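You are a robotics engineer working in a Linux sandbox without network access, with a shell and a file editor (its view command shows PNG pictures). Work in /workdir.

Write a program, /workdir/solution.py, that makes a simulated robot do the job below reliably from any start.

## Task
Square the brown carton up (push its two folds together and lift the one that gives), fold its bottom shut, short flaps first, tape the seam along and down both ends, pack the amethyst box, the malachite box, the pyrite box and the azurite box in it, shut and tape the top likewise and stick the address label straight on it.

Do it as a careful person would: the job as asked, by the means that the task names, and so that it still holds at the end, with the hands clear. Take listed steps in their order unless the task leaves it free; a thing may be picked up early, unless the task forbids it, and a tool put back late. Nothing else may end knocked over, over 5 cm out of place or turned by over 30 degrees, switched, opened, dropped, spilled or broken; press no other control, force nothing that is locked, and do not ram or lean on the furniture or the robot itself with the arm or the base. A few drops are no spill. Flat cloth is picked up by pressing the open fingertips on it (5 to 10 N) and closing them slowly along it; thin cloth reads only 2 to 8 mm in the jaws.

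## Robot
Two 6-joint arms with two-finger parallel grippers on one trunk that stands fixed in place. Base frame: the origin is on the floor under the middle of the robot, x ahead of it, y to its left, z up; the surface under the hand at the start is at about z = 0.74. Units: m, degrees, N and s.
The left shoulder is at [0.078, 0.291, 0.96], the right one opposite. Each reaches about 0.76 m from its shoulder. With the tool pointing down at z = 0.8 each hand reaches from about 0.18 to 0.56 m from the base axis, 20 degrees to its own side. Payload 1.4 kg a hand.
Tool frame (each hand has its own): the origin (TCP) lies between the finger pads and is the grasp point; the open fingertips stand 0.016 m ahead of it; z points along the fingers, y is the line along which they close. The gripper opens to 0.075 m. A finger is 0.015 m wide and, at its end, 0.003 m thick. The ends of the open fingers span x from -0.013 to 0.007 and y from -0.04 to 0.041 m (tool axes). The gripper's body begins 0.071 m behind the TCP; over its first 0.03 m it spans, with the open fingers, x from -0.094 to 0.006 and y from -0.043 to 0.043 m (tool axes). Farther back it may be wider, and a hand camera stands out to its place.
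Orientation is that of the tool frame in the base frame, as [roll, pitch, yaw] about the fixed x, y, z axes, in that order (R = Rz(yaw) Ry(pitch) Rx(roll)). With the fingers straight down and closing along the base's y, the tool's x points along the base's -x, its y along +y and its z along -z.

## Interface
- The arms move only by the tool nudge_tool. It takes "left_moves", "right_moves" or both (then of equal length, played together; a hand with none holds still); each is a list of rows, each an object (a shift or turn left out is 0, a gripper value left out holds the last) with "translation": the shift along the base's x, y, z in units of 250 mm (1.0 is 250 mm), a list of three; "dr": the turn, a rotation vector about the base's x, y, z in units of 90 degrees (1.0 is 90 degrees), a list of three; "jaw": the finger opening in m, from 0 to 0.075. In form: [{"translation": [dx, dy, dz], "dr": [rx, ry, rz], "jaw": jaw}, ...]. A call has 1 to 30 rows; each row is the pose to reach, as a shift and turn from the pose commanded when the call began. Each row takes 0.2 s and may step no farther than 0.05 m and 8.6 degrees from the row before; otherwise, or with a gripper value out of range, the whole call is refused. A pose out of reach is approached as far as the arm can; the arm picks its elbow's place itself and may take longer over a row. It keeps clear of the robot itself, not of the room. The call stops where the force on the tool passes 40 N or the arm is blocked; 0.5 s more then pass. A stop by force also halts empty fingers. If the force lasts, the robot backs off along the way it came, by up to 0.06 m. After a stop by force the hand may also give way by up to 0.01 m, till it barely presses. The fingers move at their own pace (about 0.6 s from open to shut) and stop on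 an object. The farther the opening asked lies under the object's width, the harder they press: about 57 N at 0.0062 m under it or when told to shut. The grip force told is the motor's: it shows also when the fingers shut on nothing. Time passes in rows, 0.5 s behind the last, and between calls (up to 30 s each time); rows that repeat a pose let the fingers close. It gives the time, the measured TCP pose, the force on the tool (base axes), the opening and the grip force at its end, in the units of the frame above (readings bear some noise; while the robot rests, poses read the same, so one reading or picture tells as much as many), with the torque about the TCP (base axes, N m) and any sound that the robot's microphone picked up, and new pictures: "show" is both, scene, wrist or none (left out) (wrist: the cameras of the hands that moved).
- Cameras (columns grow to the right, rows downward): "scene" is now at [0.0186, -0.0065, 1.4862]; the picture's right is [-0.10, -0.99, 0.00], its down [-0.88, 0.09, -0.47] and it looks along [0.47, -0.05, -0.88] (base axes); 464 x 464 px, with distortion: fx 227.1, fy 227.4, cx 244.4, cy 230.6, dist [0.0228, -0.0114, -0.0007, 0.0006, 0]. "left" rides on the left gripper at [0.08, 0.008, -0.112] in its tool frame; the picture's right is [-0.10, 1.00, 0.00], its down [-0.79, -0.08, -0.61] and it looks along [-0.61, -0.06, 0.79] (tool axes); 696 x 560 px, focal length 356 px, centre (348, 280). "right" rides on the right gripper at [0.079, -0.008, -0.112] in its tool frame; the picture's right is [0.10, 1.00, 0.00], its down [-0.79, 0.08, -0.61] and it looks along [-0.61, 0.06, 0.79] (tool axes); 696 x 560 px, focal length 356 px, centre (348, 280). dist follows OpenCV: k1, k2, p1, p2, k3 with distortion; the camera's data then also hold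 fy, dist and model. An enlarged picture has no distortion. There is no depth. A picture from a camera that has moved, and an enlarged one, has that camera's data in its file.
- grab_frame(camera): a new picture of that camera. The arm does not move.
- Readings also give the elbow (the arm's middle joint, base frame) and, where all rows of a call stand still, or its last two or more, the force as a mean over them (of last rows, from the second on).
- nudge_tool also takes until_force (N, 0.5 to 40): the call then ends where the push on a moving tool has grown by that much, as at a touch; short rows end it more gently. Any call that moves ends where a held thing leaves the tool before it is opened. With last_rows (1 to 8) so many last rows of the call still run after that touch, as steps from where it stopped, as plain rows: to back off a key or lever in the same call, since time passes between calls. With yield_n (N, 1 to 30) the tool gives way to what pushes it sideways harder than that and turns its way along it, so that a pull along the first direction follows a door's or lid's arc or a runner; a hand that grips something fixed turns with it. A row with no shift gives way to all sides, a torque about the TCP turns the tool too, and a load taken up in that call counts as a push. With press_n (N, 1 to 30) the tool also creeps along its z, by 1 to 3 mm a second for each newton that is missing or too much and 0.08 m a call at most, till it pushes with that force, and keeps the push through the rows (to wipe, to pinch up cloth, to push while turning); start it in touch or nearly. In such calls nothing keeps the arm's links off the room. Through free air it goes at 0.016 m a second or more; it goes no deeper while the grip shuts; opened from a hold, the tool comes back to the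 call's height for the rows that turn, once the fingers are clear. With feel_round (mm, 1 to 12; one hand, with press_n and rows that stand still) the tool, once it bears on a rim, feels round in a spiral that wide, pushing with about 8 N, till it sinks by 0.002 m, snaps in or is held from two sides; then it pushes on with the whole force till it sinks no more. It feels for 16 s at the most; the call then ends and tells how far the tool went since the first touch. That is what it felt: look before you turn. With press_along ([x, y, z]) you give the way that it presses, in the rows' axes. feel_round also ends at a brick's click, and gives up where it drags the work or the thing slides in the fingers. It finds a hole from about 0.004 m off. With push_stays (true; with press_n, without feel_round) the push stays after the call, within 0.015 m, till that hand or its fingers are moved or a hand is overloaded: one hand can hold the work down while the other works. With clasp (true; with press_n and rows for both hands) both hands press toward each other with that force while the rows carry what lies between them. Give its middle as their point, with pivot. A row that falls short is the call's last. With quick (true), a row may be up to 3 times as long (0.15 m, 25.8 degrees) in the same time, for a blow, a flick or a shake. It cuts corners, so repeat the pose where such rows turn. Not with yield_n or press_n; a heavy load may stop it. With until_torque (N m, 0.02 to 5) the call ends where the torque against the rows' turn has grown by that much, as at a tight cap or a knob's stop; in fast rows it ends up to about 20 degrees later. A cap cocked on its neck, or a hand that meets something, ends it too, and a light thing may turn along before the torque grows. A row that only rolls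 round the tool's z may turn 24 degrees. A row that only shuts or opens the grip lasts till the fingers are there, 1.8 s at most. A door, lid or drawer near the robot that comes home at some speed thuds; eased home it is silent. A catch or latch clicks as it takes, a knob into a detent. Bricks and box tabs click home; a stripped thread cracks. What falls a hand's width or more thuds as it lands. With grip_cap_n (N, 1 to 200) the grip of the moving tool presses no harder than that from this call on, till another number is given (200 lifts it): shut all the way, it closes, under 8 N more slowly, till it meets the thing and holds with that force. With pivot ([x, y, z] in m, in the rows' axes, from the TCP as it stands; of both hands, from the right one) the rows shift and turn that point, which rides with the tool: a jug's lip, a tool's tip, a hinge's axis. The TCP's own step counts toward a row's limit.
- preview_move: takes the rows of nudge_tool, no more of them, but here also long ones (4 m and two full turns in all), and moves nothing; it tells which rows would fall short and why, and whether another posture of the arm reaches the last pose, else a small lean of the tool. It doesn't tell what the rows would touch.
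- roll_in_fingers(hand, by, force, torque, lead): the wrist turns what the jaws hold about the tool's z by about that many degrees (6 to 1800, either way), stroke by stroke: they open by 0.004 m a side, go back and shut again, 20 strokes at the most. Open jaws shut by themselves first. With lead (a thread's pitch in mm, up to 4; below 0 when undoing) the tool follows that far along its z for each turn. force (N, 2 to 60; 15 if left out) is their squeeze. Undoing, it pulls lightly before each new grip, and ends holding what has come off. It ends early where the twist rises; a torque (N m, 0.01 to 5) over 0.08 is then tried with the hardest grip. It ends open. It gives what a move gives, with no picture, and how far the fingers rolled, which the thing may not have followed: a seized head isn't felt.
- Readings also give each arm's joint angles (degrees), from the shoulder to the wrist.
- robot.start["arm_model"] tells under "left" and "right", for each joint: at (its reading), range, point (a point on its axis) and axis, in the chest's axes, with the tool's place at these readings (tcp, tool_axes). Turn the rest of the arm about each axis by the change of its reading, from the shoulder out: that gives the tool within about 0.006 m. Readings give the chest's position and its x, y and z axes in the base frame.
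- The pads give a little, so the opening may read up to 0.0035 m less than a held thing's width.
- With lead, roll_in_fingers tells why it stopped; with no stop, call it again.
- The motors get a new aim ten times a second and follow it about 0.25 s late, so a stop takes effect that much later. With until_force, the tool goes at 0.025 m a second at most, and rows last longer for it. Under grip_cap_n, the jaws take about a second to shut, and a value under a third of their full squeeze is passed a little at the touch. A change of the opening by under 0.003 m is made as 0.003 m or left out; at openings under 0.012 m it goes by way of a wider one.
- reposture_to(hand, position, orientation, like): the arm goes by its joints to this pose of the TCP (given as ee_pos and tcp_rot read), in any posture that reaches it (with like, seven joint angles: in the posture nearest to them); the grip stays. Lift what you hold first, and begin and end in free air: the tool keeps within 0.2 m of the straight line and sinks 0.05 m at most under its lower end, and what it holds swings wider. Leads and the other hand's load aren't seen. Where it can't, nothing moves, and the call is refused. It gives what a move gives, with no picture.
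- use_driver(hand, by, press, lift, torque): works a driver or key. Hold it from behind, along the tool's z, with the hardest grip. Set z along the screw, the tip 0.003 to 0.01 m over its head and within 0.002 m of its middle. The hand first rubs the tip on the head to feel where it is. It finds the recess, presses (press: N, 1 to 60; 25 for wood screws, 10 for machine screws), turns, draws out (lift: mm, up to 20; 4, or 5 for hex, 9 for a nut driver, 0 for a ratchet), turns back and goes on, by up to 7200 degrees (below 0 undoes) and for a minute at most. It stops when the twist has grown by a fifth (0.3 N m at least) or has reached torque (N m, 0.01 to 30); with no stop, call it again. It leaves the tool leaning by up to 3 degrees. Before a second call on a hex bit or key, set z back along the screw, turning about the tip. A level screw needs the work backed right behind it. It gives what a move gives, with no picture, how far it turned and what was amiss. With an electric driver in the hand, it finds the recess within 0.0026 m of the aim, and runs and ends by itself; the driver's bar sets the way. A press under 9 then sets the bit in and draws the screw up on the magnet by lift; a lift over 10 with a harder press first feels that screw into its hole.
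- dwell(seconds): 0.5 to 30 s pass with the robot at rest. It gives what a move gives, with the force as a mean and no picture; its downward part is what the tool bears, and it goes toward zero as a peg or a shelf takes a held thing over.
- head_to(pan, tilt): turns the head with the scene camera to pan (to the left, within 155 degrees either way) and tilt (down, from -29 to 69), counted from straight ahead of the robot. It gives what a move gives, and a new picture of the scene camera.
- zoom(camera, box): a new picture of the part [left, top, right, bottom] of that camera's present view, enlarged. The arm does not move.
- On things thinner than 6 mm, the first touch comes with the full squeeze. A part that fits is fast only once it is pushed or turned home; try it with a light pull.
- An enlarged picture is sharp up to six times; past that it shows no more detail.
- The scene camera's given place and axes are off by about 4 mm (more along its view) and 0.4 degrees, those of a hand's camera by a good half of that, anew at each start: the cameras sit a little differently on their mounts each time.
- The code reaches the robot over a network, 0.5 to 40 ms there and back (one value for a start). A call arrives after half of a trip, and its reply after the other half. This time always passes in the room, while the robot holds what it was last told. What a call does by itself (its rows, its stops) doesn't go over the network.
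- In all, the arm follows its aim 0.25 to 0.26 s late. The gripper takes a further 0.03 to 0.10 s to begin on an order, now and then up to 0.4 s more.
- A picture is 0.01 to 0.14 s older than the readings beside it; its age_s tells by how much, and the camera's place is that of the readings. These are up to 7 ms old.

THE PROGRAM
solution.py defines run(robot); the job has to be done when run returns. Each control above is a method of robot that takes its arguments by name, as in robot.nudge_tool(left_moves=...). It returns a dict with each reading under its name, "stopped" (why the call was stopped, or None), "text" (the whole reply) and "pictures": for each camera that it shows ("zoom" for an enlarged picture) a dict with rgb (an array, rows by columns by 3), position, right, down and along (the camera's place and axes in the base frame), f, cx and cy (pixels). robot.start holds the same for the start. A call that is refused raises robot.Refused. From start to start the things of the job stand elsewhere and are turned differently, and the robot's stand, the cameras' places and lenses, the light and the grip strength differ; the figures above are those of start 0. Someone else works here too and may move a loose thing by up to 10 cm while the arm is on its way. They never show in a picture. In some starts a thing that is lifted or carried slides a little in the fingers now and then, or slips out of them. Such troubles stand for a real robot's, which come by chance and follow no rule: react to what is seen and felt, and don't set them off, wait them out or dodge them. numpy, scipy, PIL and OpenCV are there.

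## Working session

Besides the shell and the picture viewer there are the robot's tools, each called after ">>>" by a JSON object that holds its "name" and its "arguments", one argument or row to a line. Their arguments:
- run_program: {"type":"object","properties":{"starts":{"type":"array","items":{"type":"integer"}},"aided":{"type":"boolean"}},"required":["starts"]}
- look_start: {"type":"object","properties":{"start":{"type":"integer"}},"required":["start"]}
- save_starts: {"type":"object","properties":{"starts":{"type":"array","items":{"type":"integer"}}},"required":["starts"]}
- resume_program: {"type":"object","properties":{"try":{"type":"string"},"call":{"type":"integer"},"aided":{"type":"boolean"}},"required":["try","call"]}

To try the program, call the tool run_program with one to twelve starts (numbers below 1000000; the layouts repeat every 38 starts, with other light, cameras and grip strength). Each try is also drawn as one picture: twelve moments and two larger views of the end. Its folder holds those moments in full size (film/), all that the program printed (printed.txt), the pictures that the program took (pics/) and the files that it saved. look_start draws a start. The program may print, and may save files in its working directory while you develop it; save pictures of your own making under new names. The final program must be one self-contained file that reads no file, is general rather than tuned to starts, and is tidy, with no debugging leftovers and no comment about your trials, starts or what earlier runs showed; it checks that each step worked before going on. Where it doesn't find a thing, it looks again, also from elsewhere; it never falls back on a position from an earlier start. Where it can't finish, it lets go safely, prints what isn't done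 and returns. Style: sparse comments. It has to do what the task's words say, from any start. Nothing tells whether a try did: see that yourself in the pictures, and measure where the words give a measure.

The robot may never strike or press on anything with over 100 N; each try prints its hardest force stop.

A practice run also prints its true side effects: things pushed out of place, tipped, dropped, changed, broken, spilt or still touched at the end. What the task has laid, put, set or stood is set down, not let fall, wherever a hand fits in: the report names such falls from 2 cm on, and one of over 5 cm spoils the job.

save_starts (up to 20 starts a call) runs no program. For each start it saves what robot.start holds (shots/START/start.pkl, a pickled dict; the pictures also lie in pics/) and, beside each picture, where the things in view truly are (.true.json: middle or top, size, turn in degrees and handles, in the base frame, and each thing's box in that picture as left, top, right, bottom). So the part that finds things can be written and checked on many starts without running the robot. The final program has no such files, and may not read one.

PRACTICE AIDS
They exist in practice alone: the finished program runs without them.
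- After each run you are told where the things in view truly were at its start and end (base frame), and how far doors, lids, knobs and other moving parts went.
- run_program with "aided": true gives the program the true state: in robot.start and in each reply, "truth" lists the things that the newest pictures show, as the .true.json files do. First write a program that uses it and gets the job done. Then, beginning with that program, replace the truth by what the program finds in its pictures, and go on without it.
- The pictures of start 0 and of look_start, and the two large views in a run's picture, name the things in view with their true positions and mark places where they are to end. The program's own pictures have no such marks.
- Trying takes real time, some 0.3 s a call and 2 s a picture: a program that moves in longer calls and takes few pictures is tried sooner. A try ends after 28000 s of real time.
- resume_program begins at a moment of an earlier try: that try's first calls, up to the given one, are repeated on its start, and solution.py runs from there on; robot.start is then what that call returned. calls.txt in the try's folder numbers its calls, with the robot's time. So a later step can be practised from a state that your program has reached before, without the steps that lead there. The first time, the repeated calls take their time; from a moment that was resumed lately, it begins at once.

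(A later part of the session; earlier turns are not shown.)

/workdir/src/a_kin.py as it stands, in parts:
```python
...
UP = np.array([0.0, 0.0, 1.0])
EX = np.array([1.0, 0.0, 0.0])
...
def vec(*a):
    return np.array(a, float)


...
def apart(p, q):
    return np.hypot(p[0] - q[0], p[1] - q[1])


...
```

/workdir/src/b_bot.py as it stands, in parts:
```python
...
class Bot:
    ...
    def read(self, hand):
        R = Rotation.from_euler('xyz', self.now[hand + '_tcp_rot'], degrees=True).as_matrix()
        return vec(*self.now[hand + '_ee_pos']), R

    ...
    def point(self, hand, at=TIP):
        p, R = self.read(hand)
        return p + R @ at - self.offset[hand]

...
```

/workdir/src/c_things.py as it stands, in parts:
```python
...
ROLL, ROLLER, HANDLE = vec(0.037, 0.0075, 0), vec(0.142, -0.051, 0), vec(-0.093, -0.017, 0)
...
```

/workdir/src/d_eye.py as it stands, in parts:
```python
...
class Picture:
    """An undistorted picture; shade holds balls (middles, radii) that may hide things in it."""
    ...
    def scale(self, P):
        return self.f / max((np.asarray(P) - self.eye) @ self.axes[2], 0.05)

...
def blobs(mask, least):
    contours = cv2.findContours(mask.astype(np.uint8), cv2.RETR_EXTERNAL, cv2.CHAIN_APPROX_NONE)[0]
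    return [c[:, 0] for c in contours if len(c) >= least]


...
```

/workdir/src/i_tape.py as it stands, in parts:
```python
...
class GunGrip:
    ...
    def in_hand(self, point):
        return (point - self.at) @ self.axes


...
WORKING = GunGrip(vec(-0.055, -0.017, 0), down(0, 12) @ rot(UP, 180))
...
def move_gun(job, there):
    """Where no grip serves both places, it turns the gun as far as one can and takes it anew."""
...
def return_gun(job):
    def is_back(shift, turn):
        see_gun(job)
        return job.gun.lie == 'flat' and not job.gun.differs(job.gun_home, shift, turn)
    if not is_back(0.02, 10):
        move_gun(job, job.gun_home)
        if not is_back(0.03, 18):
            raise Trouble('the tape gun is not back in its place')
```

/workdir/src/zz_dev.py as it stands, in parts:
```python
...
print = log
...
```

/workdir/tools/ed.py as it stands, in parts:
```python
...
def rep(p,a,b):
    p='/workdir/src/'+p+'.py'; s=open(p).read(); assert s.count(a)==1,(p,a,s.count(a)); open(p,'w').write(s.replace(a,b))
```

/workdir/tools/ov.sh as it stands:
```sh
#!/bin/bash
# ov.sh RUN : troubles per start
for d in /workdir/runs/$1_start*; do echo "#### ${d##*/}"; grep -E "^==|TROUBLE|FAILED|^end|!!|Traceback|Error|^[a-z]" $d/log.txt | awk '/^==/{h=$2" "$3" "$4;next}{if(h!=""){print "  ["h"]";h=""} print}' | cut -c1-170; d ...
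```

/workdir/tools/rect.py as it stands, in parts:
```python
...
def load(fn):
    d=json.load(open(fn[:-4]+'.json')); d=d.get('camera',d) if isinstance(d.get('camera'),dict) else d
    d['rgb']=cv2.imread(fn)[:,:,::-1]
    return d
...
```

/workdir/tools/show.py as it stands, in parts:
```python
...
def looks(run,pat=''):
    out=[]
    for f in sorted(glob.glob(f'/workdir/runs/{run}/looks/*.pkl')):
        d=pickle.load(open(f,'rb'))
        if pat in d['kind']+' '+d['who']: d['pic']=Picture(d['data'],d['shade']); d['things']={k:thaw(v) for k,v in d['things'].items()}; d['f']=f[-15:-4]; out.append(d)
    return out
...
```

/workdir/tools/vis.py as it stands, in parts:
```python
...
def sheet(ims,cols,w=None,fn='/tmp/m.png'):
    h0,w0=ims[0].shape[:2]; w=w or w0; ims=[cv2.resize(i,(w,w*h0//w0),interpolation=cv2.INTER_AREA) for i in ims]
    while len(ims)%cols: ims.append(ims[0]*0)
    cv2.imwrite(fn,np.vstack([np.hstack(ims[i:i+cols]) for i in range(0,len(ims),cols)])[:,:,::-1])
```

```bash
cd /workdir && bash tools/ov.sh 108 | cut -c1-150 | head -120; for s in 13 16 35 37 31 23; do echo "--- $s"; grep -E "cam " runs/108_start$s/log.txt; awk '/== 17/{f=1} f' runs/108_start$s/log.txt | cut -c1-160; grep -E "put_gun|take_gun" runs/108_start$s/moves.txt | tail -9 | cut -c1-130; done
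```

```text
#### 108_start13
  [6 tape_end t=333.4]
  TROUBLE: forced drop
  TROUBLE: forced drop
  [12 fold_long_flaps t=1098.1]
   !! reach travel<travel<hover<fold_long_flaps right 1 [-10.  56.  66.  87.  34.  46.]
   !! reach settle<hover<fold_long_flaps right 1 [-10.  56.  66.  87.  34.  46.]
  [17 return_gun t=1493.8]
  TROUBLE: the tape gun is not back in its place
end 1554.4  W? B?/?/?/90 T?/96/?/91
#### 108_start16
  [6 tape_end t=319.8]
  TROUBLE: forced drop
  [8 tape_end t=600.3]
  TROUBLE: forced drop
  [13 tape_end t=1180.2]
  TROUBLE: the roller of the tape gun is not to be seen
  [15 tape_end t=1394.1]
  TROUBLE: the roller of the tape gun is not to be seen
  TROUBLE: the roller of the tape gun is not to be seen
  [17 return_gun t=1695.7]
  TROUBLE: the tape gun is not back in its place
end 1757.1  W? B?/?/?/90 T?/102/?/91
#### 108_start19
  [5 fold_long_flaps t=238.4]
  TROUBLE: a long flap still stands up
  [12 fold_long_flaps t=883.8]
   !! reach travel<travel<hover<fold_long_flaps right 1 [-15.  55.  73.  87.  30.  41.]
   !! reach settle<hover<fold_long_flaps right 1 [-15.  55.  73.  87.  30.  41.]
  [17 return_gun t=1260.4]
end 1282.9  W? B?/?/?/? T?/100/?/91
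#### 108_start23
  [2 square_up t=16.3]
  TROUBLE: a move ended early: stopped in row 2 (left hand): the held thing left the tool; the commanded pose is now the measured one
  [6 tape_end t=320.7]
  TROUBLE: a move ended early: stopped in row 9 (right hand): the held thing left the tool; the commanded pose is now the measured one
  TROUBLE: forced drop
  [8 tape_end t=745.9]
  TROUBLE: forced drop
  [13 tape_end t=1258.2]
  TROUBLE: a move ended early: stopped in row 1 (right hand): the held thing left the tool; the commanded pose is now the measured one
  [17 return_gun t=1661.2]
end 1662.2 C[385 -71 790] y-64 t90 W? B?/?/?/? T?/?/?/?
#### 108_start27
  [2 square_up t=13.0]
  TROUBLE: a move ended early: stopped in row 1 (left hand): the force on the tool passed its limit at 40 N (the readings are from after the stop); th
  [8 tape_end t=427.3]
  TROUBLE: a move ended early: stopped in row 9 (right hand): the held thing left the tool; the commanded pose is now the measured one
  TROUBLE: not found: tape gun
  TROUBLE: not found: tape gun
  TROUBLE: not found: tape gun
  TROUBLE: not found: tape gun
  TROUBLE: not found: tape gun
FAILED Trouble('gave up')
#### 108_start28
  [6 tape_end t=223.9]
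  TROUBLE: forced drop
  [8 tape_end t=424.0]
  TROUBLE: forced drop
  [17 return_gun t=1266.0]
end 1289.2  y-90 t90 W? B?/?/?/? T?/101/?/?
#### 108_start31
  [12 fold_long_flaps t=909.7]
   !! reach fold_long_flaps right -4 [ -5.  55. 134. -92.   8.  87.]
  [13 tape_end t=982.6]
  TROUBLE: forced drop
  [17 return_gun t=1390.9]
end 1413.8  y-84 t90 W? B?/?/?/? T?/101/?/?
#### 108_start32
  [10 pack t=607.6]
  TROUBLE: a move ended early: stopped in row 1 (left hand): the held thing left the tool; the commanded pose is now the measured one
  [12 fold_long_flaps t=877.8]
   !! reach fold_long_flaps right 1 [ -8.  55. 131. -87.   9.  85.]
  [15 tape_end t=1066.3]
  TROUBLE: forced drop
  TROUBLE: forced drop
  [17 return_gun t=1387.7]
end 1410.9  W? B?/?/?/? T?/98/?/?
#### 108_start35
  [6 tape_end t=224.1]
  TROUBLE: forced drop
  TROUBLE: the tape gun is not where it was
  TROUBLE: forced drop
  [17 return_gun t=1340.0]
  TROUBLE: the tape gun is not back in its place
end 1400.9  y-84 t90 W? B?/?/?/? T?/100/?/?
#### 108_start36
  [8 tape_end t=368.2]
  TROUBLE: forced drop
  TROUBLE: forced drop
  [17 return_gun t=1276.8]
end 1299.7  W? B?/?/?/? T?/101/?/?
#### 108_start37
  [6 tape_end t=306.6]
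  TROUBLE: forced drop
  [17 return_gun t=1387.5]
  TROUBLE: the tape gun is not back in its place
end 1448.0  W? B?/?/?/? T?/?/?/?
#### 108_start9
  [3 stand_up t=78.6]
  TROUBLE: the carton does not stand
  TROUBLE: the carton is not as expected
  TROUBLE: the carton is not as expected
  TROUBLE: the carton is not as expected
  TROUBLE: the carton is not as expected
  TROUBLE: the carton is not as expected
FAILED Trouble('gave up')
--- 13
  cam [-6 4] flat [351 -252] -22 False spot [370 -100] edge 0.21 gun [469 -513] -8
== 17 return_gun t=1493.8
   lies flat [464 -505] 44 G[461 -500 769]y43t0
   gun 0.76 [15 21 -14] -2
   carry 0
  TROUBLE: the tape gun is not back in its place
  1529 see recognise<recover up[401 -172] y19 s0 sc0.43 err[-1 -1] C[396 -167 790] y-71 t90 W? B?/?/?/90 T?/96/?/91
  1529 see recognise<recover up[401 -172] y18 s0 sc0.46 err[-1 -2] C[396 -167 790] y-71 t90 W? B?/?/?/90 T?/96/?/91
  1529 see recognise<recover up[401 -172] y18 s0 sc0.39 err[-1 -2] C[396 -167 790] y-71 t90 W? B?/?/?/90 T?/96/?/91
   lies flat [434 -508] -7 G[430 -505 769]y-8t0
   gun 0.78 [4 9 -13] 0
   carry 0
end 1554.4  W? B?/?/?/90 T?/96/?/91
1537 settle<take_gun<move_gun<retur r[372 -520 818] e[2 -3 1] w60  G[430 -505 769]y-8t0 C[396 -167 834] W? B90/?/90/90 T98/96/91/9
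1539 take_gun<move_gun<return_gun r[375 -509 770] e[1 -1 1] w60  G[430 -505 769]y-8t0 C[396 -167 834] W? B90/?/90/90 T98/96/91/91 
1540 take_gun<move_gun<return_gun r[375 -509 743] e[0 -1 -1] w60  G[430 -505 769]y-8t0 C[396 -167 834] W? B90/?/90/90 T98/96/91/91
1542 grip<take_gun<move_gun<return_ r[376 -510 744] e[1 -2 -0] w22  G[432 -500 770]y-8t2 C[396 -167 834] W? B90/?/90/90 T98/96/91/
1544 take_gun<move_gun<return_gun r[371 -508 768] e[-24 9 -21] w22  G[427 -496 792]y-7t2 C[396 -167 834] W? B90/?/90/90 T98/96/91/
1548 carry_gun<put_gun<move_gun<ret r[405 -521 786] e[-22 9 -19] w22  G[460 -511 810]y-8t2 C[396 -167 834] W? B90/?/90/90 T98/96/9
1550 put_gun<move_gun<return_gun r[395 -517 751] e[-10 4 -6] w22  G[452 -507 773]y-8t3 C[396 -167 834] W? B90/?/90/90 T98/96/91/91
1551 grip<put_gun<move_gun<return_g r[398 -518 752] e[-7 3 -5] w60  G[451 -510 769]y-7t0 C[396 -167 834] W? B90/?/90/90 T98/96/91/
1552 put_gun<move_gun<return_gun r[402 -520 811] e[-3 1 -5] w60  G[451 -510 769]y-7t0 C[396 -167 834] W? B90/?/90/90 T98/96/91/91 
--- 16
  cam [-3 0] flat [419 -197] 22 False spot [370 -100] edge 0.2 gun [454 -529] -1
== 17 return_gun t=1695.7
   lies flat [437 -532] 43 G[437 -532 769]y41t0
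   gun 0.76 [13 19 -8] 1
   carry 0
  TROUBLE: the tape gun is not back in its place
  1731 see recognise<recover up[374 -148] y16 s0 sc0.49 err[-2 0] C[373 -148 790] y-73 t90 W? B?/?/?/90 T?/102/?/91
  1731 see recognise<recover up[374 -148] y17 s0 sc0.51 err[-2 0] C[373 -148 790] y-73 t90 W? B?/?/?/90 T?/102/?/91
  1731 see recognise<recover up[374 -147] y16 s0 sc0.47 err[-2 1] C[373 -148 790] y-73 t90 W? B?/?/?/90 T?/102/?/91
   lies flat [423 -528] -4 G[423 -529 769]y-4t0
   gun 0.82 [11 9 -10] 3
   carry 0
end 1757.1  W? B?/?/?/90 T?/102/?/91
1741 take_gun<move_gun<return_gun r[373 -537 776] e[1 -2 4] w60  G[423 -529 769]y-4t0 C[373 -148 838] W? B?/?/90/90 T?/102/91/91 
1742 settle<take_gun<move_gun<retur r[371 -533 771] e[-1 1 -2] w60  G[423 -529 769]y-4t0 C[373 -148 838] W? B?/?/90/90 T?/102/91/9
1743 take_gun<move_gun<return_gun r[374 -536 747] e[2 -1 -0] w60  G[423 -529 769]y-4t0 C[373 -148 838] W? B?/?/90/90 T?/102/91/91 
1745 grip<take_gun<move_gun<return_ r[374 -536 747] e[2 -1 -1] w22  G[424 -526 770]y-4t2 C[373 -148 838] W? B?/?/90/90 T?/102/91/9
1746 take_gun<move_gun<return_gun r[376 -535 773] e[-15 8 -19] w22  G[425 -524 795]y-3t2 C[373 -148 838] W? B?/?/90/90 T?/102/91/9
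1750 carry_gun<put_gun<move_gun<ret r[394 -545 788] e[-17 7 -16] w22  G[443 -534 810]y-4t2 C[373 -148 838] W? B?/?/90/90 T?/102/91
1752 put_gun<move_gun<return_gun r[385 -541 752] e[-6 3 -5] w22  G[435 -531 773]y-4t3 C[373 -148 838] W? B?/?/90/90 T?/102/91/91 
1754 grip<put_gun<move_gun<return_g r[386 -543 752] e[-5 1 -5] w60  G[434 -534 769]y-4t0 C[373 -148 838] W? B?/?/90/90 T?/102/91/9
1755 put_gun<move_gun<return_gun r[391 -545 811] e[0 -1 -6] w60  G[434 -534 769]y-4t0 C[373 -148 838] W? B?/?/90/90 T?/102/91/91 
--- 35
  cam [-1 -1] flat [423 -81] 21 False spot [370 -70] edge 0.25 gun [458 -351] 32
== 17 return_gun t=1340.0
   lies flat [461 -407] 47 G[460 -410 769]y45t0
   gun 0.71 [19 15 -14] -5
   carry 0
  TROUBLE: the tape gun is not back in its place
  1375 see recognise<recover up[372 -56] y6 s0 sc0.42 err  y-84 t90 W? B?/?/?/? T?/100/?/?
  1375 see recognise<recover up[371 -56] y6 s0 sc0.46 err  y-84 t90 W? B?/?/?/? T?/100/?/?
  1375 see recognise<recover up[373 -58] y7 s0 sc0.42 err  y-84 t90 W? B?/?/?/? T?/100/?/?
   lies flat [430 -364] 35 G[429 -367 769]y34t0
   gun 0.73 [18 7 -13] -5
   carry 0
end 1400.9  y-84 t90 W? B?/?/?/? T?/100/?/?
1385 take_gun<move_gun<return_gun r[406 -406 769] e[3 -3 0] w60  G[429 -367 769]y34t0 C[370 -58 790] y-84 t90 W? B90/90/90/90 T?/1
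1385 settle<take_gun<move_gun<retur r[402 -403 766] e[-1 0 -3] w60  G[429 -367 769]y34t0 C[370 -58 790] y-84 t90 W? B90/90/90/90 T
1386 take_gun<move_gun<return_gun r[403 -404 745] e[0 -1 1] w60  G[429 -367 769]y34t0 C[370 -58 790] y-84 t90 W? B90/90/90/90 T?/1
1388 grip<take_gun<move_gun<return_ r[399 -401 744] e[-3 2 0] w22  G[427 -364 769]y33t0 C[370 -58 790] y-84 t90 W? B90/90/90/90 T?
1390 take_gun<move_gun<return_gun r[404 -401 769] e[-17 2 -17] w22  G[430 -365 793]y33t2 C[370 -58 790] y-84 t90 W? B90/90/90/90 T
1394 carry_gun<put_gun<move_gun<ret r[413 -397 787] e[-19 0 -13] w22  G[438 -361 811]y34t3 C[370 -58 790] y-84 t90 W? B90/90/90/90
1396 put_gun<move_gun<return_gun r[405 -399 751] e[-8 -0 -6] w22  G[432 -361 773]y34t3 C[370 -58 790] y-84 t90 W? B90/90/90/90 T?/
1398 grip<put_gun<move_gun<return_g r[405 -398 751] e[-8 0 -6] w60  G[431 -364 769]y34t0 C[370 -58 790] y-84 t90 W? B90/90/90/90 T
1399 put_gun<move_gun<return_gun r[410 -398 809] e[-3 1 -7] w60  G[431 -364 769]y34t0 C[370 -58 790] y-84 t90 W? B90/90/90/90 T?/1
--- 37
  cam [-1 1] flat [517 -187] 9 False spot [370 -70] edge 0.25 gun [442 -504] 5
== 17 return_gun t=1387.5
   lies flat [435 -502] 45 G[433 -498 769]y43t0
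   gun 0.77 [18 19 -15] -3
   carry 0
  TROUBLE: the tape gun is not back in its place
  1423 see recognise<recover up[369 -72] y1 s0 sc0.43 err  y-89 t90 W? B?/?/?/? T?/102/?/?
  1423 see recognise<recover up[369 -71] y1 s0 sc0.45 err  y-89 t90 W? B?/?/?/? T?/102/?/?
  1423 see recognise<recover up[369 -71] y1 s0 sc0.42 err  y-89 t90 W? B?/?/?/? T?/102/?/?
   lies flat [410 -506] 8 G[407 -503 769]y6t0
   gun 0.84 [16 5 -15] -3
   carry 0
end 1448.0  W? B?/?/?/? T?/?/?/?
1432 take_gun<move_gun<return_gun r[369 -523 771] e[5 -1 5] w60  G[407 -503 769]y6t0  W? B?/?/?/? T?/?/?/? 
1433 settle<take_gun<move_gun<retur r[364 -523 766] e[-1 0 -1] w60  G[407 -503 769]y6t0  W? B?/?/?/? T?/?/?/? 
1434 take_gun<move_gun<return_gun r[366 -523 742] e[1 -1 1] w60  G[407 -503 769]y6t0  W? B?/?/?/? T?/?/?/? 
1436 grip<take_gun<move_gun<return_ r[363 -520 742] e[-1 2 0] w22  G[407 -499 769]y5t0  W? B?/?/?/? T?/?/?/? 
1437 take_gun<move_gun<return_gun r[366 -521 768] e[-18 9 -18] w22  G[408 -501 795]y6t1  W? B?/?/?/? T?/?/?/? 
1441 carry_gun<put_gun<move_gun<ret r[381 -528 786] e[-19 6 -16] w22  G[422 -507 812]y5t2  W? B?/?/?/? T?/?/?/? 
1443 put_gun<move_gun<return_gun r[370 -525 750] e[-11 1 -7] w22  G[413 -505 774]y5t3  W? B?/?/?/? T?/?/?/? 
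1445 grip<put_gun<move_gun<return_g r[372 -527 750] e[-9 -0 -7] w60  G[413 -507 769]y7t0  W? B?/?/?/? T?/?/?/? 
1446 put_gun<move_gun<return_gun r[376 -529 810] e[-5 -2 -7] w60  G[413 -507 769]y7t0  W? B?/?/?/? T?/?/?/? 
--- 31
  cam [1 4] flat [431 -80] 30 False spot [370 -70] edge 0.25 gun [471 -348] 8
== 17 return_gun t=1390.9
   lies flat [462 -408] 45 G[465 -405 769]y44t0
   gun 0.85 [14 7 -12] -1
   carry 0
end 1413.8  y-84 t90 W? B?/?/?/? T?/101/?/?
1397 take_gun<move_gun<return_gun r[447 -457 772] e[4 -1 2] w60  G[465 -405 769]y44t0 C[373 -51 838] y-84 t90 W? B?/90/90/90 T?/10
1398 settle<take_gun<move_gun<retur r[442 -457 769] e[-1 -0 -1] w60  G[465 -405 769]y44t0 C[373 -51 790] y-84 t90 W? B?/90/90/90 T
1399 take_gun<move_gun<return_gun r[443 -456 746] e[1 0 0] w60  G[465 -405 769]y44t0 C[373 -51 790] y-84 t90 W? B?/90/90/90 T?/101
1401 grip<take_gun<move_gun<return_ r[443 -456 745] e[1 0 -0] w22  G[465 -404 769]y44t0 C[373 -51 790] y-84 t90 W? B?/90/90/90 T?/
1403 take_gun<move_gun<return_gun r[443 -455 771] e[-14 0 -18] w22  G[464 -403 793]y44t0 C[373 -51 838] y-84 t90 W? B?/90/90/90 T?
1406 carry_gun<put_gun<move_gun<ret r[413 -374 784] e[-22 1 -18] w22  G[456 -344 806]y8t2 C[373 -51 790] y-84 t90 W? B?/90/90/90 T
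1409 put_gun<move_gun<return_gun r[406 -374 753] e[-5 -1 -4] w22  G[450 -344 775]y8t2 C[373 -51 790] y-84 t90 W? B?/90/90/90 T?/10
1410 grip<put_gun<move_gun<return_g r[407 -373 753] e[-5 -0 -4] w60  G[448 -347 769]y8t0 C[373 -51 790] y-84 t90 W? B?/90/90/90 T?
1411 put_gun<move_gun<return_gun r[408 -373 811] e[-3 0 -5] w60  G[448 -347 769]y8t0 C[373 -51 790] y-84 t90 W? B?/90/90/90 T?/101
--- 23
  cam [11 -6] flat [338 -59] 41 False spot [370 -70] edge 0.18 gun [377 -445] 37
== 17 return_gun t=1661.2
end 1662.2 C[385 -71 790] y-64 t90 W? B?/?/?/? T?/?/?/?
1497 settle<take_gun<tape_end r[345 -491 768] e[-1 1 -1] w60  G[386 -443 769]y42t0 C[380 -62 790] y-86 t90 W? B?/90/90/90 T?/98/91
1498 take_gun<tape_end r[345 -492 743] e[-0 -0 -1] w60  G[386 -443 769]y42t0 C[380 -62 790] y-86 t90 W? B?/90/90/90 T?/98/91/91 
1500 grip<take_gun<tape_end r[346 -492 742] e[0 -1 -1] w22  G[384 -441 769]y43t0 C[380 -62 790] y-86 t90 W? B?/90/90/90 T?/98/91/9
1502 take_gun<tape_end r[345 -490 771] e[-12 -2 -15] w22 R[326 112 -52] G[381 -440 797]y43t0 C[380 -62 790] y-86 t90 W? B?/90/90/9
1577 carry_gun<put_gun<tape_end r[351 -489 785] e[-12 -2 -13] w22 R[332 119 -37] G[388 -438 812]y42t1 C[380 -63 790] y-85 t90 W? B
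1577 carry_gun<put_gun<tape_end r[351 -489 785] e[-12 -2 -13] w22 R[332 119 -37] G[388 -438 812]y42t1 C[380 -63 790] y-85 t90 W? B
1579 put_gun<tape_end r[344 -492 750] e[-6 -2 -5] w22 R[335 113 -81] G[383 -441 775]y41t2 C[380 -63 790] y-85 t90 W? B?/90/90/90 T
1580 grip<put_gun<tape_end r[346 -489 752] e[-4 0 -3] w60  G[382 -445 769]y42t0 C[380 -63 790] y-85 t90 W? B?/90/90/90 T?/98/91/91
1581 put_gun<tape_end r[346 -489 809] e[-4 0 -6] w60  G[382 -445 769]y42t0 C[380 -63 790] y-85 t90 W? B?/90/90/90 T?/98/91/91 
```

```bash
cd /workdir && cat tools/vis.py; cat tools/show.py; awk '/== 13/{f=1} /== 16/{f=0} f' runs/108_start16/log.txt | cut -c1-150
```

```text
import glob,pickle,time,sys,json
exec(''.join(open(f).read() for f in sorted(glob.glob('/workdir/src/[a-x]*.py'))))
np.set_printoptions(precision=4,suppress=True,linewidth=200)
def draw(pic,things,k=1.0,pitch=0.006):
    im=cv2.resize(np.clip(pic.rgb,0,255).astype('u1'),None,fx=k,fy=k,interpolation=cv2.INTER_CUBIC)
    for t in things:
        if t is None: continue
        for u,v in pic.pixel(t.place(outline(pic,t,pitch)[0])): cv2.circle(im,(int(((u+.5)*k-.5)*8),int(((v+.5)*k-.5)*8)),5,(0,255,255),-1,cv2.LINE_AA,3)
    return im
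def sheet(ims,cols,w=None,fn='/tmp/m.png'):
    h0,w0=ims[0].shape[:2]; w=w or w0; ims=[cv2.resize(i,(w,w*h0//w0),interpolation=cv2.INTER_AREA) for i in ims]
    while len(ims)%cols: ims.append(ims[0]*0)
    cv2.imwrite(fn,np.vstack([np.hstack(ims[i:i+cols]) for i in range(0,len(ims),cols)])[:,:,::-1])
# show.py RUN pattern [indices...] : saved looks with the believed things drawn in
import sys
exec(open('/workdir/tools/vis.py').read())
def thaw(o): return globals()[o[1]](**{k:v for k,v in o[2].items() if k not in('swing','front')}) if o else None
def looks(run,pat=''):
    out=[]
    for f in sorted(glob.glob(f'/workdir/runs/{run}/looks/*.pkl')):
        d=pickle.load(open(f,'rb'))
        if pat in d['kind']+' '+d['who']: d['pic']=Picture(d['data'],d['shade']); d['things']={k:thaw(v) for k,v in d['things'].items()}; d['f']=f[-15:-4]; out.append(d)
    return out
if __name__=='__main__' and len(sys.argv)>1:
    ls=looks(sys.argv[1],sys.argv[2]); print(len(ls)); ls=[ls[int(i)] for i in sys.argv[3:]] or ls
    print([(d['f'],d['who'][:14]) for d in ls])
    ims=[cv2.resize(draw(d['pic'],[] if os.environ.get('P') else d['things'].values()),(560,500)) for d in ls] if (os:=__import__('os')) else 0
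    sheet(ims,min(3,len(ims)),int(os.environ.get('W',460)))
== 13 tape_end t=1180.2
  1186 see hover<take_by_ends<slide<s up[375 -102] y8 s0 sc0.54 err[-2 0] C[374 -102 790] y97 t90 W88 B90/90/?/? T99/102/34/45
  1193 see slide<straighten<tape_end up[368 -101] y5 s0 sc0.54 err[-4 1] C[368 -101 790] y94 t90 W88 B90/90/?/? T99/102/34/45
   gun 0.73 [-1 7 -3] 1
   carry 0
  1217 see stroke<tape_end up[369 -101] y4 s0 sc0.52 err[-3 1] C[368 -101 790] y94 t90 W88 B90/?/90/90 T99/?/34/45
  1229 see stroke<tape_end up[371 -102] y3 s0 sc0.64 err[-2 -1] C[370 -101 790] y93 t90 W? B?/?/90/90 T99/102/90/91
  TROUBLE: the roller of the tape gun is not to be seen
   carry 0
  1258 see recognise<recover up[372 -104] y5 s0 sc0.44 err  y93 t90 W88 B90/?/?/? T99/?/51/?
  1258 see recognise<recover up[375 -104] y5 s0 sc0.50 err  y93 t90 W88 B90/?/?/? T99/?/51/?
  1258 see recognise<recover up[372 -101] y3 s0 sc0.54 err  y93 t90 W88 B90/?/?/? T99/?/51/?
   gun 0.73 [-0 9 -3] 2
   carry 0
  1282 see stroke<tape_end up[372 -101] y3 s0 sc0.50 err[-1 -0] C[370 -101 790] y93 t90 W88 B90/?/90/90 T99/?/51/52
  1294 see stroke<tape_end up[371 -101] y3 s0 sc0.64 err[-2 -0] C[370 -101 790] y93 t90 W? B?/?/90/90 T99/102/91/91
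   touch [47 46 39 31 24 16 10 3 -3 -6 -6]
   roller [3 3 0] [14 -5 -22]
   carry 0
  1369 see end_is_taped<tape_end up[371 -102] y4 s0 sc0.55 err  y93 t90 W88 B90/?/?/? T100/?/91/?
   wall -0.008 -0.006 #.###############################################....
   seam 0.73 0.73 0.77 0.75 0.77 0.77 0.75 0.73
== 14 turn_round t=1369.1
  1376 see hover<turn_round up[372 -102] y3 s0 sc0.48 err[-1 -1] C[370 -101 790] y93 t90 W88 B?/?/90/90 T100/102/91/91
  1394 see recognise<turn_round up[367 -86] y4 s0 sc0.52 err  y-86 t90 W? B?/?/?/? T?/102/?/?
  1394 see taped_yaw<turn_round up[367 -86] y5 s0 sc0.50 err  y-86 t90 W? B?/?/?/? T?/102/?/?
   seam 0.37 0.04
== 15 tape_end t=1394.1
   gun 0.72 [-5 4 -2] 2
   carry 0
  1414 see stroke<tape_end up[367 -85] y4 s0 sc0.51 err[-2 -0] C[366 -85 790] y-86 t90 W? B?/90/90/90 T?/102/91/91
  1426 see stroke<tape_end up[365 -85] y5 s0 sc0.56 err[-3 0] C[365 -85 790] y-85 t90 W88 B90/?/90/? T99/102/91/91
  TROUBLE: the roller of the tape gun is not to be seen
   carry 0
  1454 see recognise<recover up[366 -85] y5 s0 sc0.53 err  y-85 t90 W? B?/?/?/? T?/102/?/?
   gun 0.72 [0 9 -2] 2
   carry 0
  1475 see stroke<tape_end up[366 -86] y5 s0 sc0.53 err[-2 -1] C[365 -85 790] y-85 t90 W? B?/90/90/90 T?/102/91/91
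  1487 see stroke<tape_end up[365 -85] y6 s0 sc0.56 err[-3 -0] C[364 -84 790] y-85 t90 W88 B90/?/90/? T99/102/91/91
  TROUBLE: the roller of the tape gun is not to be seen
   carry 0
  1514 see recognise<recover up[366 -85] y5 s0 sc0.52 err  y-85 t90 W? B?/?/?/? T?/102/?/?
   gun 0.72 [-0 9 -2] 1
   carry 0
  1535 see stroke<tape_end up[366 -85] y5 s0 sc0.53 err[-2 -0] C[364 -85 790] y-85 t90 W? B?/90/90/90 T?/102/91/91
  1547 see stroke<tape_end up[365 -85] y6 s0 sc0.55 err[-2 -0] C[364 -84 790] y-84 t90 W88 B90/?/90/? T99/102/91/91
   touch [46 47 39 32 25 17 11 4 -3 -3 -3]
   roller [1 -1 0] [10 -7 -19]
   carry 0
  1623 see end_is_taped<tape_end up[365 -86] y6 s0 sc0.52 err  y-84 t90 W? B?/?/?/? T?/102/?/?
   wall -0.008 -0.008 ##.################################################...
   seam 0.53 0.61 0.65 0.68 0.71 0.75 0.77 0.8
```

```bash
cd /workdir && cat > /tmp/r.py <<'E'
import sys; sys.argv=sys.argv[:1]
exec(open('/workdir/tools/show.py').read())
ls=[d for d in looks('108_start16','stroke') if d['who'].startswith('stroke')]
ims=[]
for d in ls:
    pic=d['pic']; 
    black = (pic.light < -0.8) & (np.abs(pic.yellow) < 0.22) & (np.abs(pic.red) < 0.2)
    im=np.clip(pic.rgb,0,255).astype('u1'); ims.append(im)
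    m=np.dstack([(pic.light < -0.8),(np.abs(pic.yellow) < 0.22),(np.abs(pic.red) < 0.2)]).astype('u1')*255
    ims.append(m); print(d['f'],im.shape,pic.scale((0.37,-0.27,0.8)))
sheet(ims[-10:],4,400)
E
python3 /tmp/r.py
```

```text
00490.1_050 (464, 464, 3) 1709.0283585311672
00741.0_074 (464, 464, 3) 1710.8661706857129
01230.6_142 (464, 464, 3) 1709.0649149478204
01295.3_151 (464, 464, 3) 1710.8859600582084
01427.5_160 (464, 464, 3) 1710.7533475666062
01488.0_168 (464, 464, 3) 1710.7533475666062
01548.5_176 (464, 464, 3) 1708.857285780475
```

View /tmp/m.png

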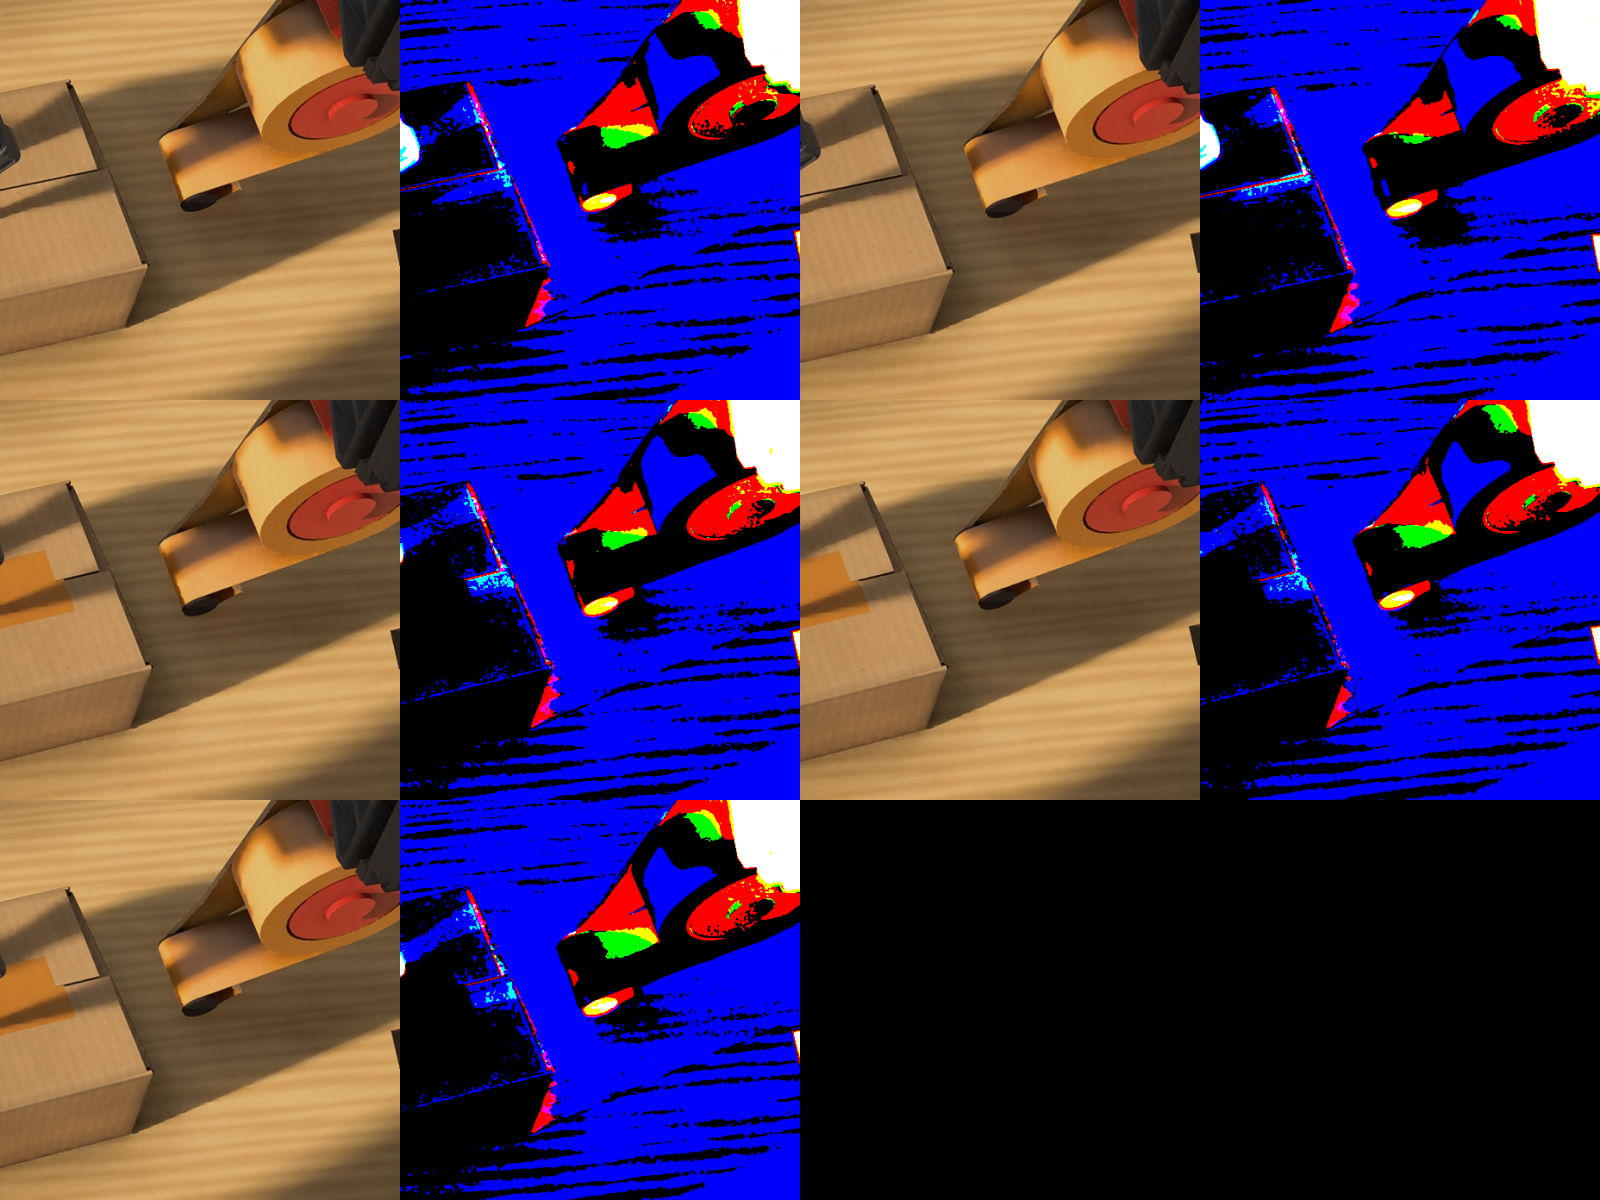

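```bash
cd /workdir && cat > /tmp/r.py <<'E'
import sys; sys.argv=sys.argv[:1]
exec(open('/workdir/tools/show.py').read())
import os
def fr(pic,P,ry,rr):
    size = int(0.004 * pic.scale(P)) | 1
    black = (pic.light < -0.8) & (np.abs(pic.yellow) < ry) & (np.abs(pic.red) < rr)
    black = cv2.morphologyEx(black.astype(np.uint8), cv2.MORPH_OPEN, np.ones((size, size), np.uint8))
    bl=[blob for blob in blobs(black, 12) if cv2.minEnclosingCircle(blob)[1] < 0.018 * pic.scale(P)]
    if not bl: return None
    b=min(bl,key=lambda blob: apart(pic.point(cv2.minEnclosingCircle(blob)[0], P[2]),P))
    c,r=cv2.minEnclosingCircle(b); s=pic.point(c,P[2])
    return (s,r/pic.scale(P),c) if apart(s,P)<0.06 else None
rows=[]
for run in sorted(os.listdir('runs')):
    if int(run[:3])<98: continue
    fs=sorted(glob.glob(f'runs/{run}/looks/*.pkl'))
    for f in fs:
        d=pickle.load(open(f,'rb'))
        if not d['who'].startswith('stroke'): continue
        pic=Picture(d['data'],d['shade']); n=d['now']
        R = Rotation.from_euler('xyz', n['right_tcp_rot'], degrees=True).as_matrix(); P=vec(*n['right_ee_pos'])+R@WORKING.in_hand(ROLLER+UP*0.025)-d['offset']['right']
        a,b=fr(pic,P,0.22,0.2),fr(pic,P,0.22,0.35)
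        v=[float(np.median(im[int(b[2][1])-3:int(b[2][1])+4,int(b[2][0])-3:int(b[2][0])+4])) for im in (pic.light,pic.yellow,pic.red)] if b else [0]*3
        rows.append((run,a and a[1]*1000,b and b[1]*1000,a and b and apart(a[0],b[0])*1000,*v))
import collections
by=collections.defaultdict(list)
for r in rows: by[r[0]].append(r[1:])
for k,v in by.items():
    v=np.array([[np.nan if x is None else x for x in r] for r in v],float)
    print(k,len(v),'miss',np.isnan(v[:,0]).sum(),np.isnan(v[:,1]).sum(),'r',np.round(np.nanmin(v[:,0]),1),np.round([np.nanmin(v[:,1]),np.nanmax(v[:,1])],1),'d',np.round(np.nanmax(v[:,2]),1),'L',np.round(v[:,3].max(),2),'Y',np.round([v[:,4].min(),v[:,4].max()],2),'R',np.round([v[:,5].min(),v[:,5].max()],2))
E
python3 /tmp/r.py 2>&1 | grep -v Warn | tail -50
```

```text
104_start6 3 miss 0 0 r 11.5 [11.7 11.8] d 0.8 L -1.32 Y [0.04 0.05] R [0.02 0.04]
105_start11 2 miss 0 0 r 8.9 [ 8.9 11.8] d 0.1 L -1.25 Y [0.06 0.1 ] R [0.04 0.09]
105_start15 2 miss 0 0 r 11.8 [11.9 12.1] d 0.9 L -1.2 Y [0.03 0.04] R [0.02 0.02]
105_start18 7 miss 1 1 r 9.1 [ 9.3 11.8] d 1.1 L 0.0 Y [0.   0.09] R [0.   0.06]
105_start22 3 miss 1 1 r 11.5 [11.7 11.8] d 1.0 L 0.0 Y [0.   0.05] R [0.   0.05]
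105_start24 1 miss 0 0 r 11.7 [11.8 11.8] d 0.3 L -1.33 Y [0.04 0.04] R [0.03 0.03]
105_start30 2 miss 0 0 r 11.7 [12.  12.2] d 1.6 L -1.2 Y [0. 0.] R [0.02 0.04]
107_start17 1 miss 0 0 r 9.9 [9.9 9.9] d 0.0 L -1.47 Y [0.09 0.09] R [0.07 0.07]
108_start13 5 miss 0 0 r 11.1 [11.2 11.8] d 0.6 L -1.25 Y [0.03 0.06] R [0.02 0.05]
108_start16 7 miss 3 0 r 3.1 [10.6 11.8] d 3.7 L -1.25 Y [0.03 0.1 ] R [0.12 0.23]
108_start19 4 miss 0 0 r 10.8 [11.5 12. ] d 0.9 L -1.09 Y [0.02 0.04] R [0.01 0.01]
108_start23 7 miss 0 0 r 11.6 [11.7 12.2] d 0.5 L -1.18 Y [0.01 0.03] R [0.01 0.03]
108_start27 2 miss 0 0 r 10.7 [10.7 11. ] d 0.3 L -1.21 Y [0.02 0.06] R [0.04 0.04]
108_start28 4 miss 0 0 r 11.3 [11.4 11.6] d 0.3 L -1.32 Y [0.03 0.07] R [0.04 0.06]
108_start31 5 miss 0 0 r 10.2 [10.2 11.3] d 1.0 L -1.4 Y [0.04 0.07] R [0.03 0.08]
108_start32 4 miss 0 0 r 10.6 [10.8 11. ] d 0.8 L -1.4 Y [0.03 0.06] R [0.02 0.06]
108_start35 4 miss 0 0 r 11.2 [11.2 12. ] d 0.6 L -1.24 Y [0.04 0.07] R [0.02 0.05]
108_start36 5 miss 0 0 r 9.7 [10.6 11.2] d 1.0 L -1.55 Y [0.06 0.11] R [0.1  0.13]
108_start37 5 miss 0 0 r 10.5 [10.9 11.9] d 1.0 L -1.43 Y [0.02 0.07] R [0.03 0.08]
```

```bash
cd /workdir && cat tools/ed.py; python3 - <<'E'
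exec(open('tools/ed.py').read())
rep('d_eye',"(np.abs(pic.yellow) < 0.22) & (np.abs(pic.red) < 0.2)","(np.abs(pic.yellow) < 0.22) & (np.abs(pic.red) < 0.35)")
rep('i_tape',"""        move_gun(job, job.gun_home)
        if not is_back(0.03, 18):""","""        # The arm gives under the load and sets it down short of its aim.
        move_gun(job, replace(job.gun_home, centre=job.gun_home.centre + EX * 0.022))
        if not is_back(0.035, 20):""")
E
grep -n -B3 -A3 "roller of" runs/105_start18/log.txt runs/105_start22/log.txt | cut -c1-170; awk '/== 2/{f=1} /== 3/{f=0} f' runs/108_start27/log.txt | cut -c1-170; grep -n -E "take_box|put_box" runs/108_start27/moves.txt | head -24 | cut -c1-130
```

```text
def sub(p,a,b,new):
    p='/workdir/src/'+p+'.py'; s=open(p).read(); i=s.index(a); j=s.index(b,i+1) if b else len(s); open(p,'w').write(s[:i]+new+s[j:])
def rep(p,a,b):
    p='/workdir/src/'+p+'.py'; s=open(p).read(); assert s.count(a)==1,(p,a,s.count(a)); open(p,'w').write(s.replace(a,b))
== 2 square_up t=13.0
   take azurite Grip(hand='left', turn=0, lean=30, side=0, depth=0.014) [-1 -1 -9] 0.79 [1 1 1]
   take malachite Grip(hand='left', turn=180, lean=15, side=20, depth=0.01) [-4 0 -5] 0.61 [1 2 1]
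  TROUBLE: a move ended early: stopped in row 1 (left hand): the force on the tool passed its limit at 40 N (the readings are from after the stop); the commanded pose is 
   folds [370 -170] 0 28 found [368 -170] -1 29
  160 see square_up ly[366 -98] y-2 s-3 sc0.61 err  y-93 t0 W? B?/-0/?/0 T?/-0/?/?
9:37 take_box<clear_boxes<come_to_f l[463 214 781] e[1 1 2] w70   C[385 -155 746] y-90 t0 W2 B0/-0/0/0 T0/?/0/? 
10:39 take_box<clear_boxes<come_to_f l[470 213 746] e[-2 2 0] w70   C[385 -155 746] y-90 t0 W2 B0/-0/0/0 T0/?/0/? 
11:40 settle<take_box<clear_boxes<co l[474 211 747] e[2 -1 1] w70   C[385 -155 746] y-90 t0 W2 B0/-0/0/0 T0/?/0/? 
12:44 grip<take_box<clear_boxes<come l[474 210 747] e[2 -1 1] w46   C[385 -155 746] y-90 t0 W2 B0/-0/0/0 T0/?/0/? 
13:45 take_box<clear_boxes<come_to_f l[459 215 794] e[0 -1 -5] w46   C[385 -155 746] y-90 t0 W2 B0/-0/0/0 T0/?/0/? 
14:47 travel<travel<put_box<clear_bo l[382 199 803] e[1 -1 -3] w46   C[385 -155 746] y-90 t0 W2 B0/-0/0/0 T0/?/0/? 
15:49 put_box<clear_boxes<come_to_fo l[385 201 746] e[2 -3 1] w46   C[385 -155 746] y-90 t0 W2 B0/-0/0/0 T0/?/0/? 
16:50 grip<put_box<clear_boxes<come_ l[385 200 746] e[2 -3 1] w70   C[385 -155 746] y-90 t0 W2 B0/-0/0/0 T0/?/0/? 
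17:52 put_box<clear_boxes<come_to_fo l[382 199 809] e[2 -1 -3] w70   C[385 -155 746] y-90 t0 W2 B0/-0/0/0 T0/?/0/? 
21:65 take_box<clear_boxes<come_to_f l[615 62 790] e[4 -1 6] w70   C[474 -155 746] y-90 t0 W2 B0/?/0/? T0/-0/0/0 
22:66 settle<take_box<clear_boxes<co l[611 64 782] e[0 0 -2] w70   C[474 -155 746] y-90 t0 W2 B0/?/0/? T0/-0/0/0 
23:68 take_box<clear_boxes<come_to_f l[616 62 753] e[-0 2 -1] w70   C[474 -155 746] y-90 t0 W2 B0/?/0/? T0/-0/0/0 
24:71 grip<take_box<clear_boxes<come l[618 60 754] e[1 -1 0] w52   C[474 -155 746] y-90 t0 W2 B0/?/0/? T0/-0/0/0 
25:73 take_box<clear_boxes<come_to_f l[602 70 789] e[-7 0 -18] w47   C[430 -155 746] y-90 t0 W2 B0/?/0/? T0/?/0/0 
26:79 travel<travel<put_box<clear_bo l[408 290 806] e[-3 -2 -6] w47   C[385 -155 746] y-90 t0 W2 B0/-0/0/0 T0/?/0/? 
27:81 put_box<clear_boxes<come_to_fo l[415 298 765] e[3 -2 13] w47   C[385 -155 746] y-90 t0 W2 B0/-0/0/0 T0/?/0/? 
28:82 grip<put_box<clear_boxes<come_ l[414 298 753] e[0 0 0] w70   C[385 -155 746] y-90 t0 W2 B0/-0/0/0 T0/?/0/? 
```

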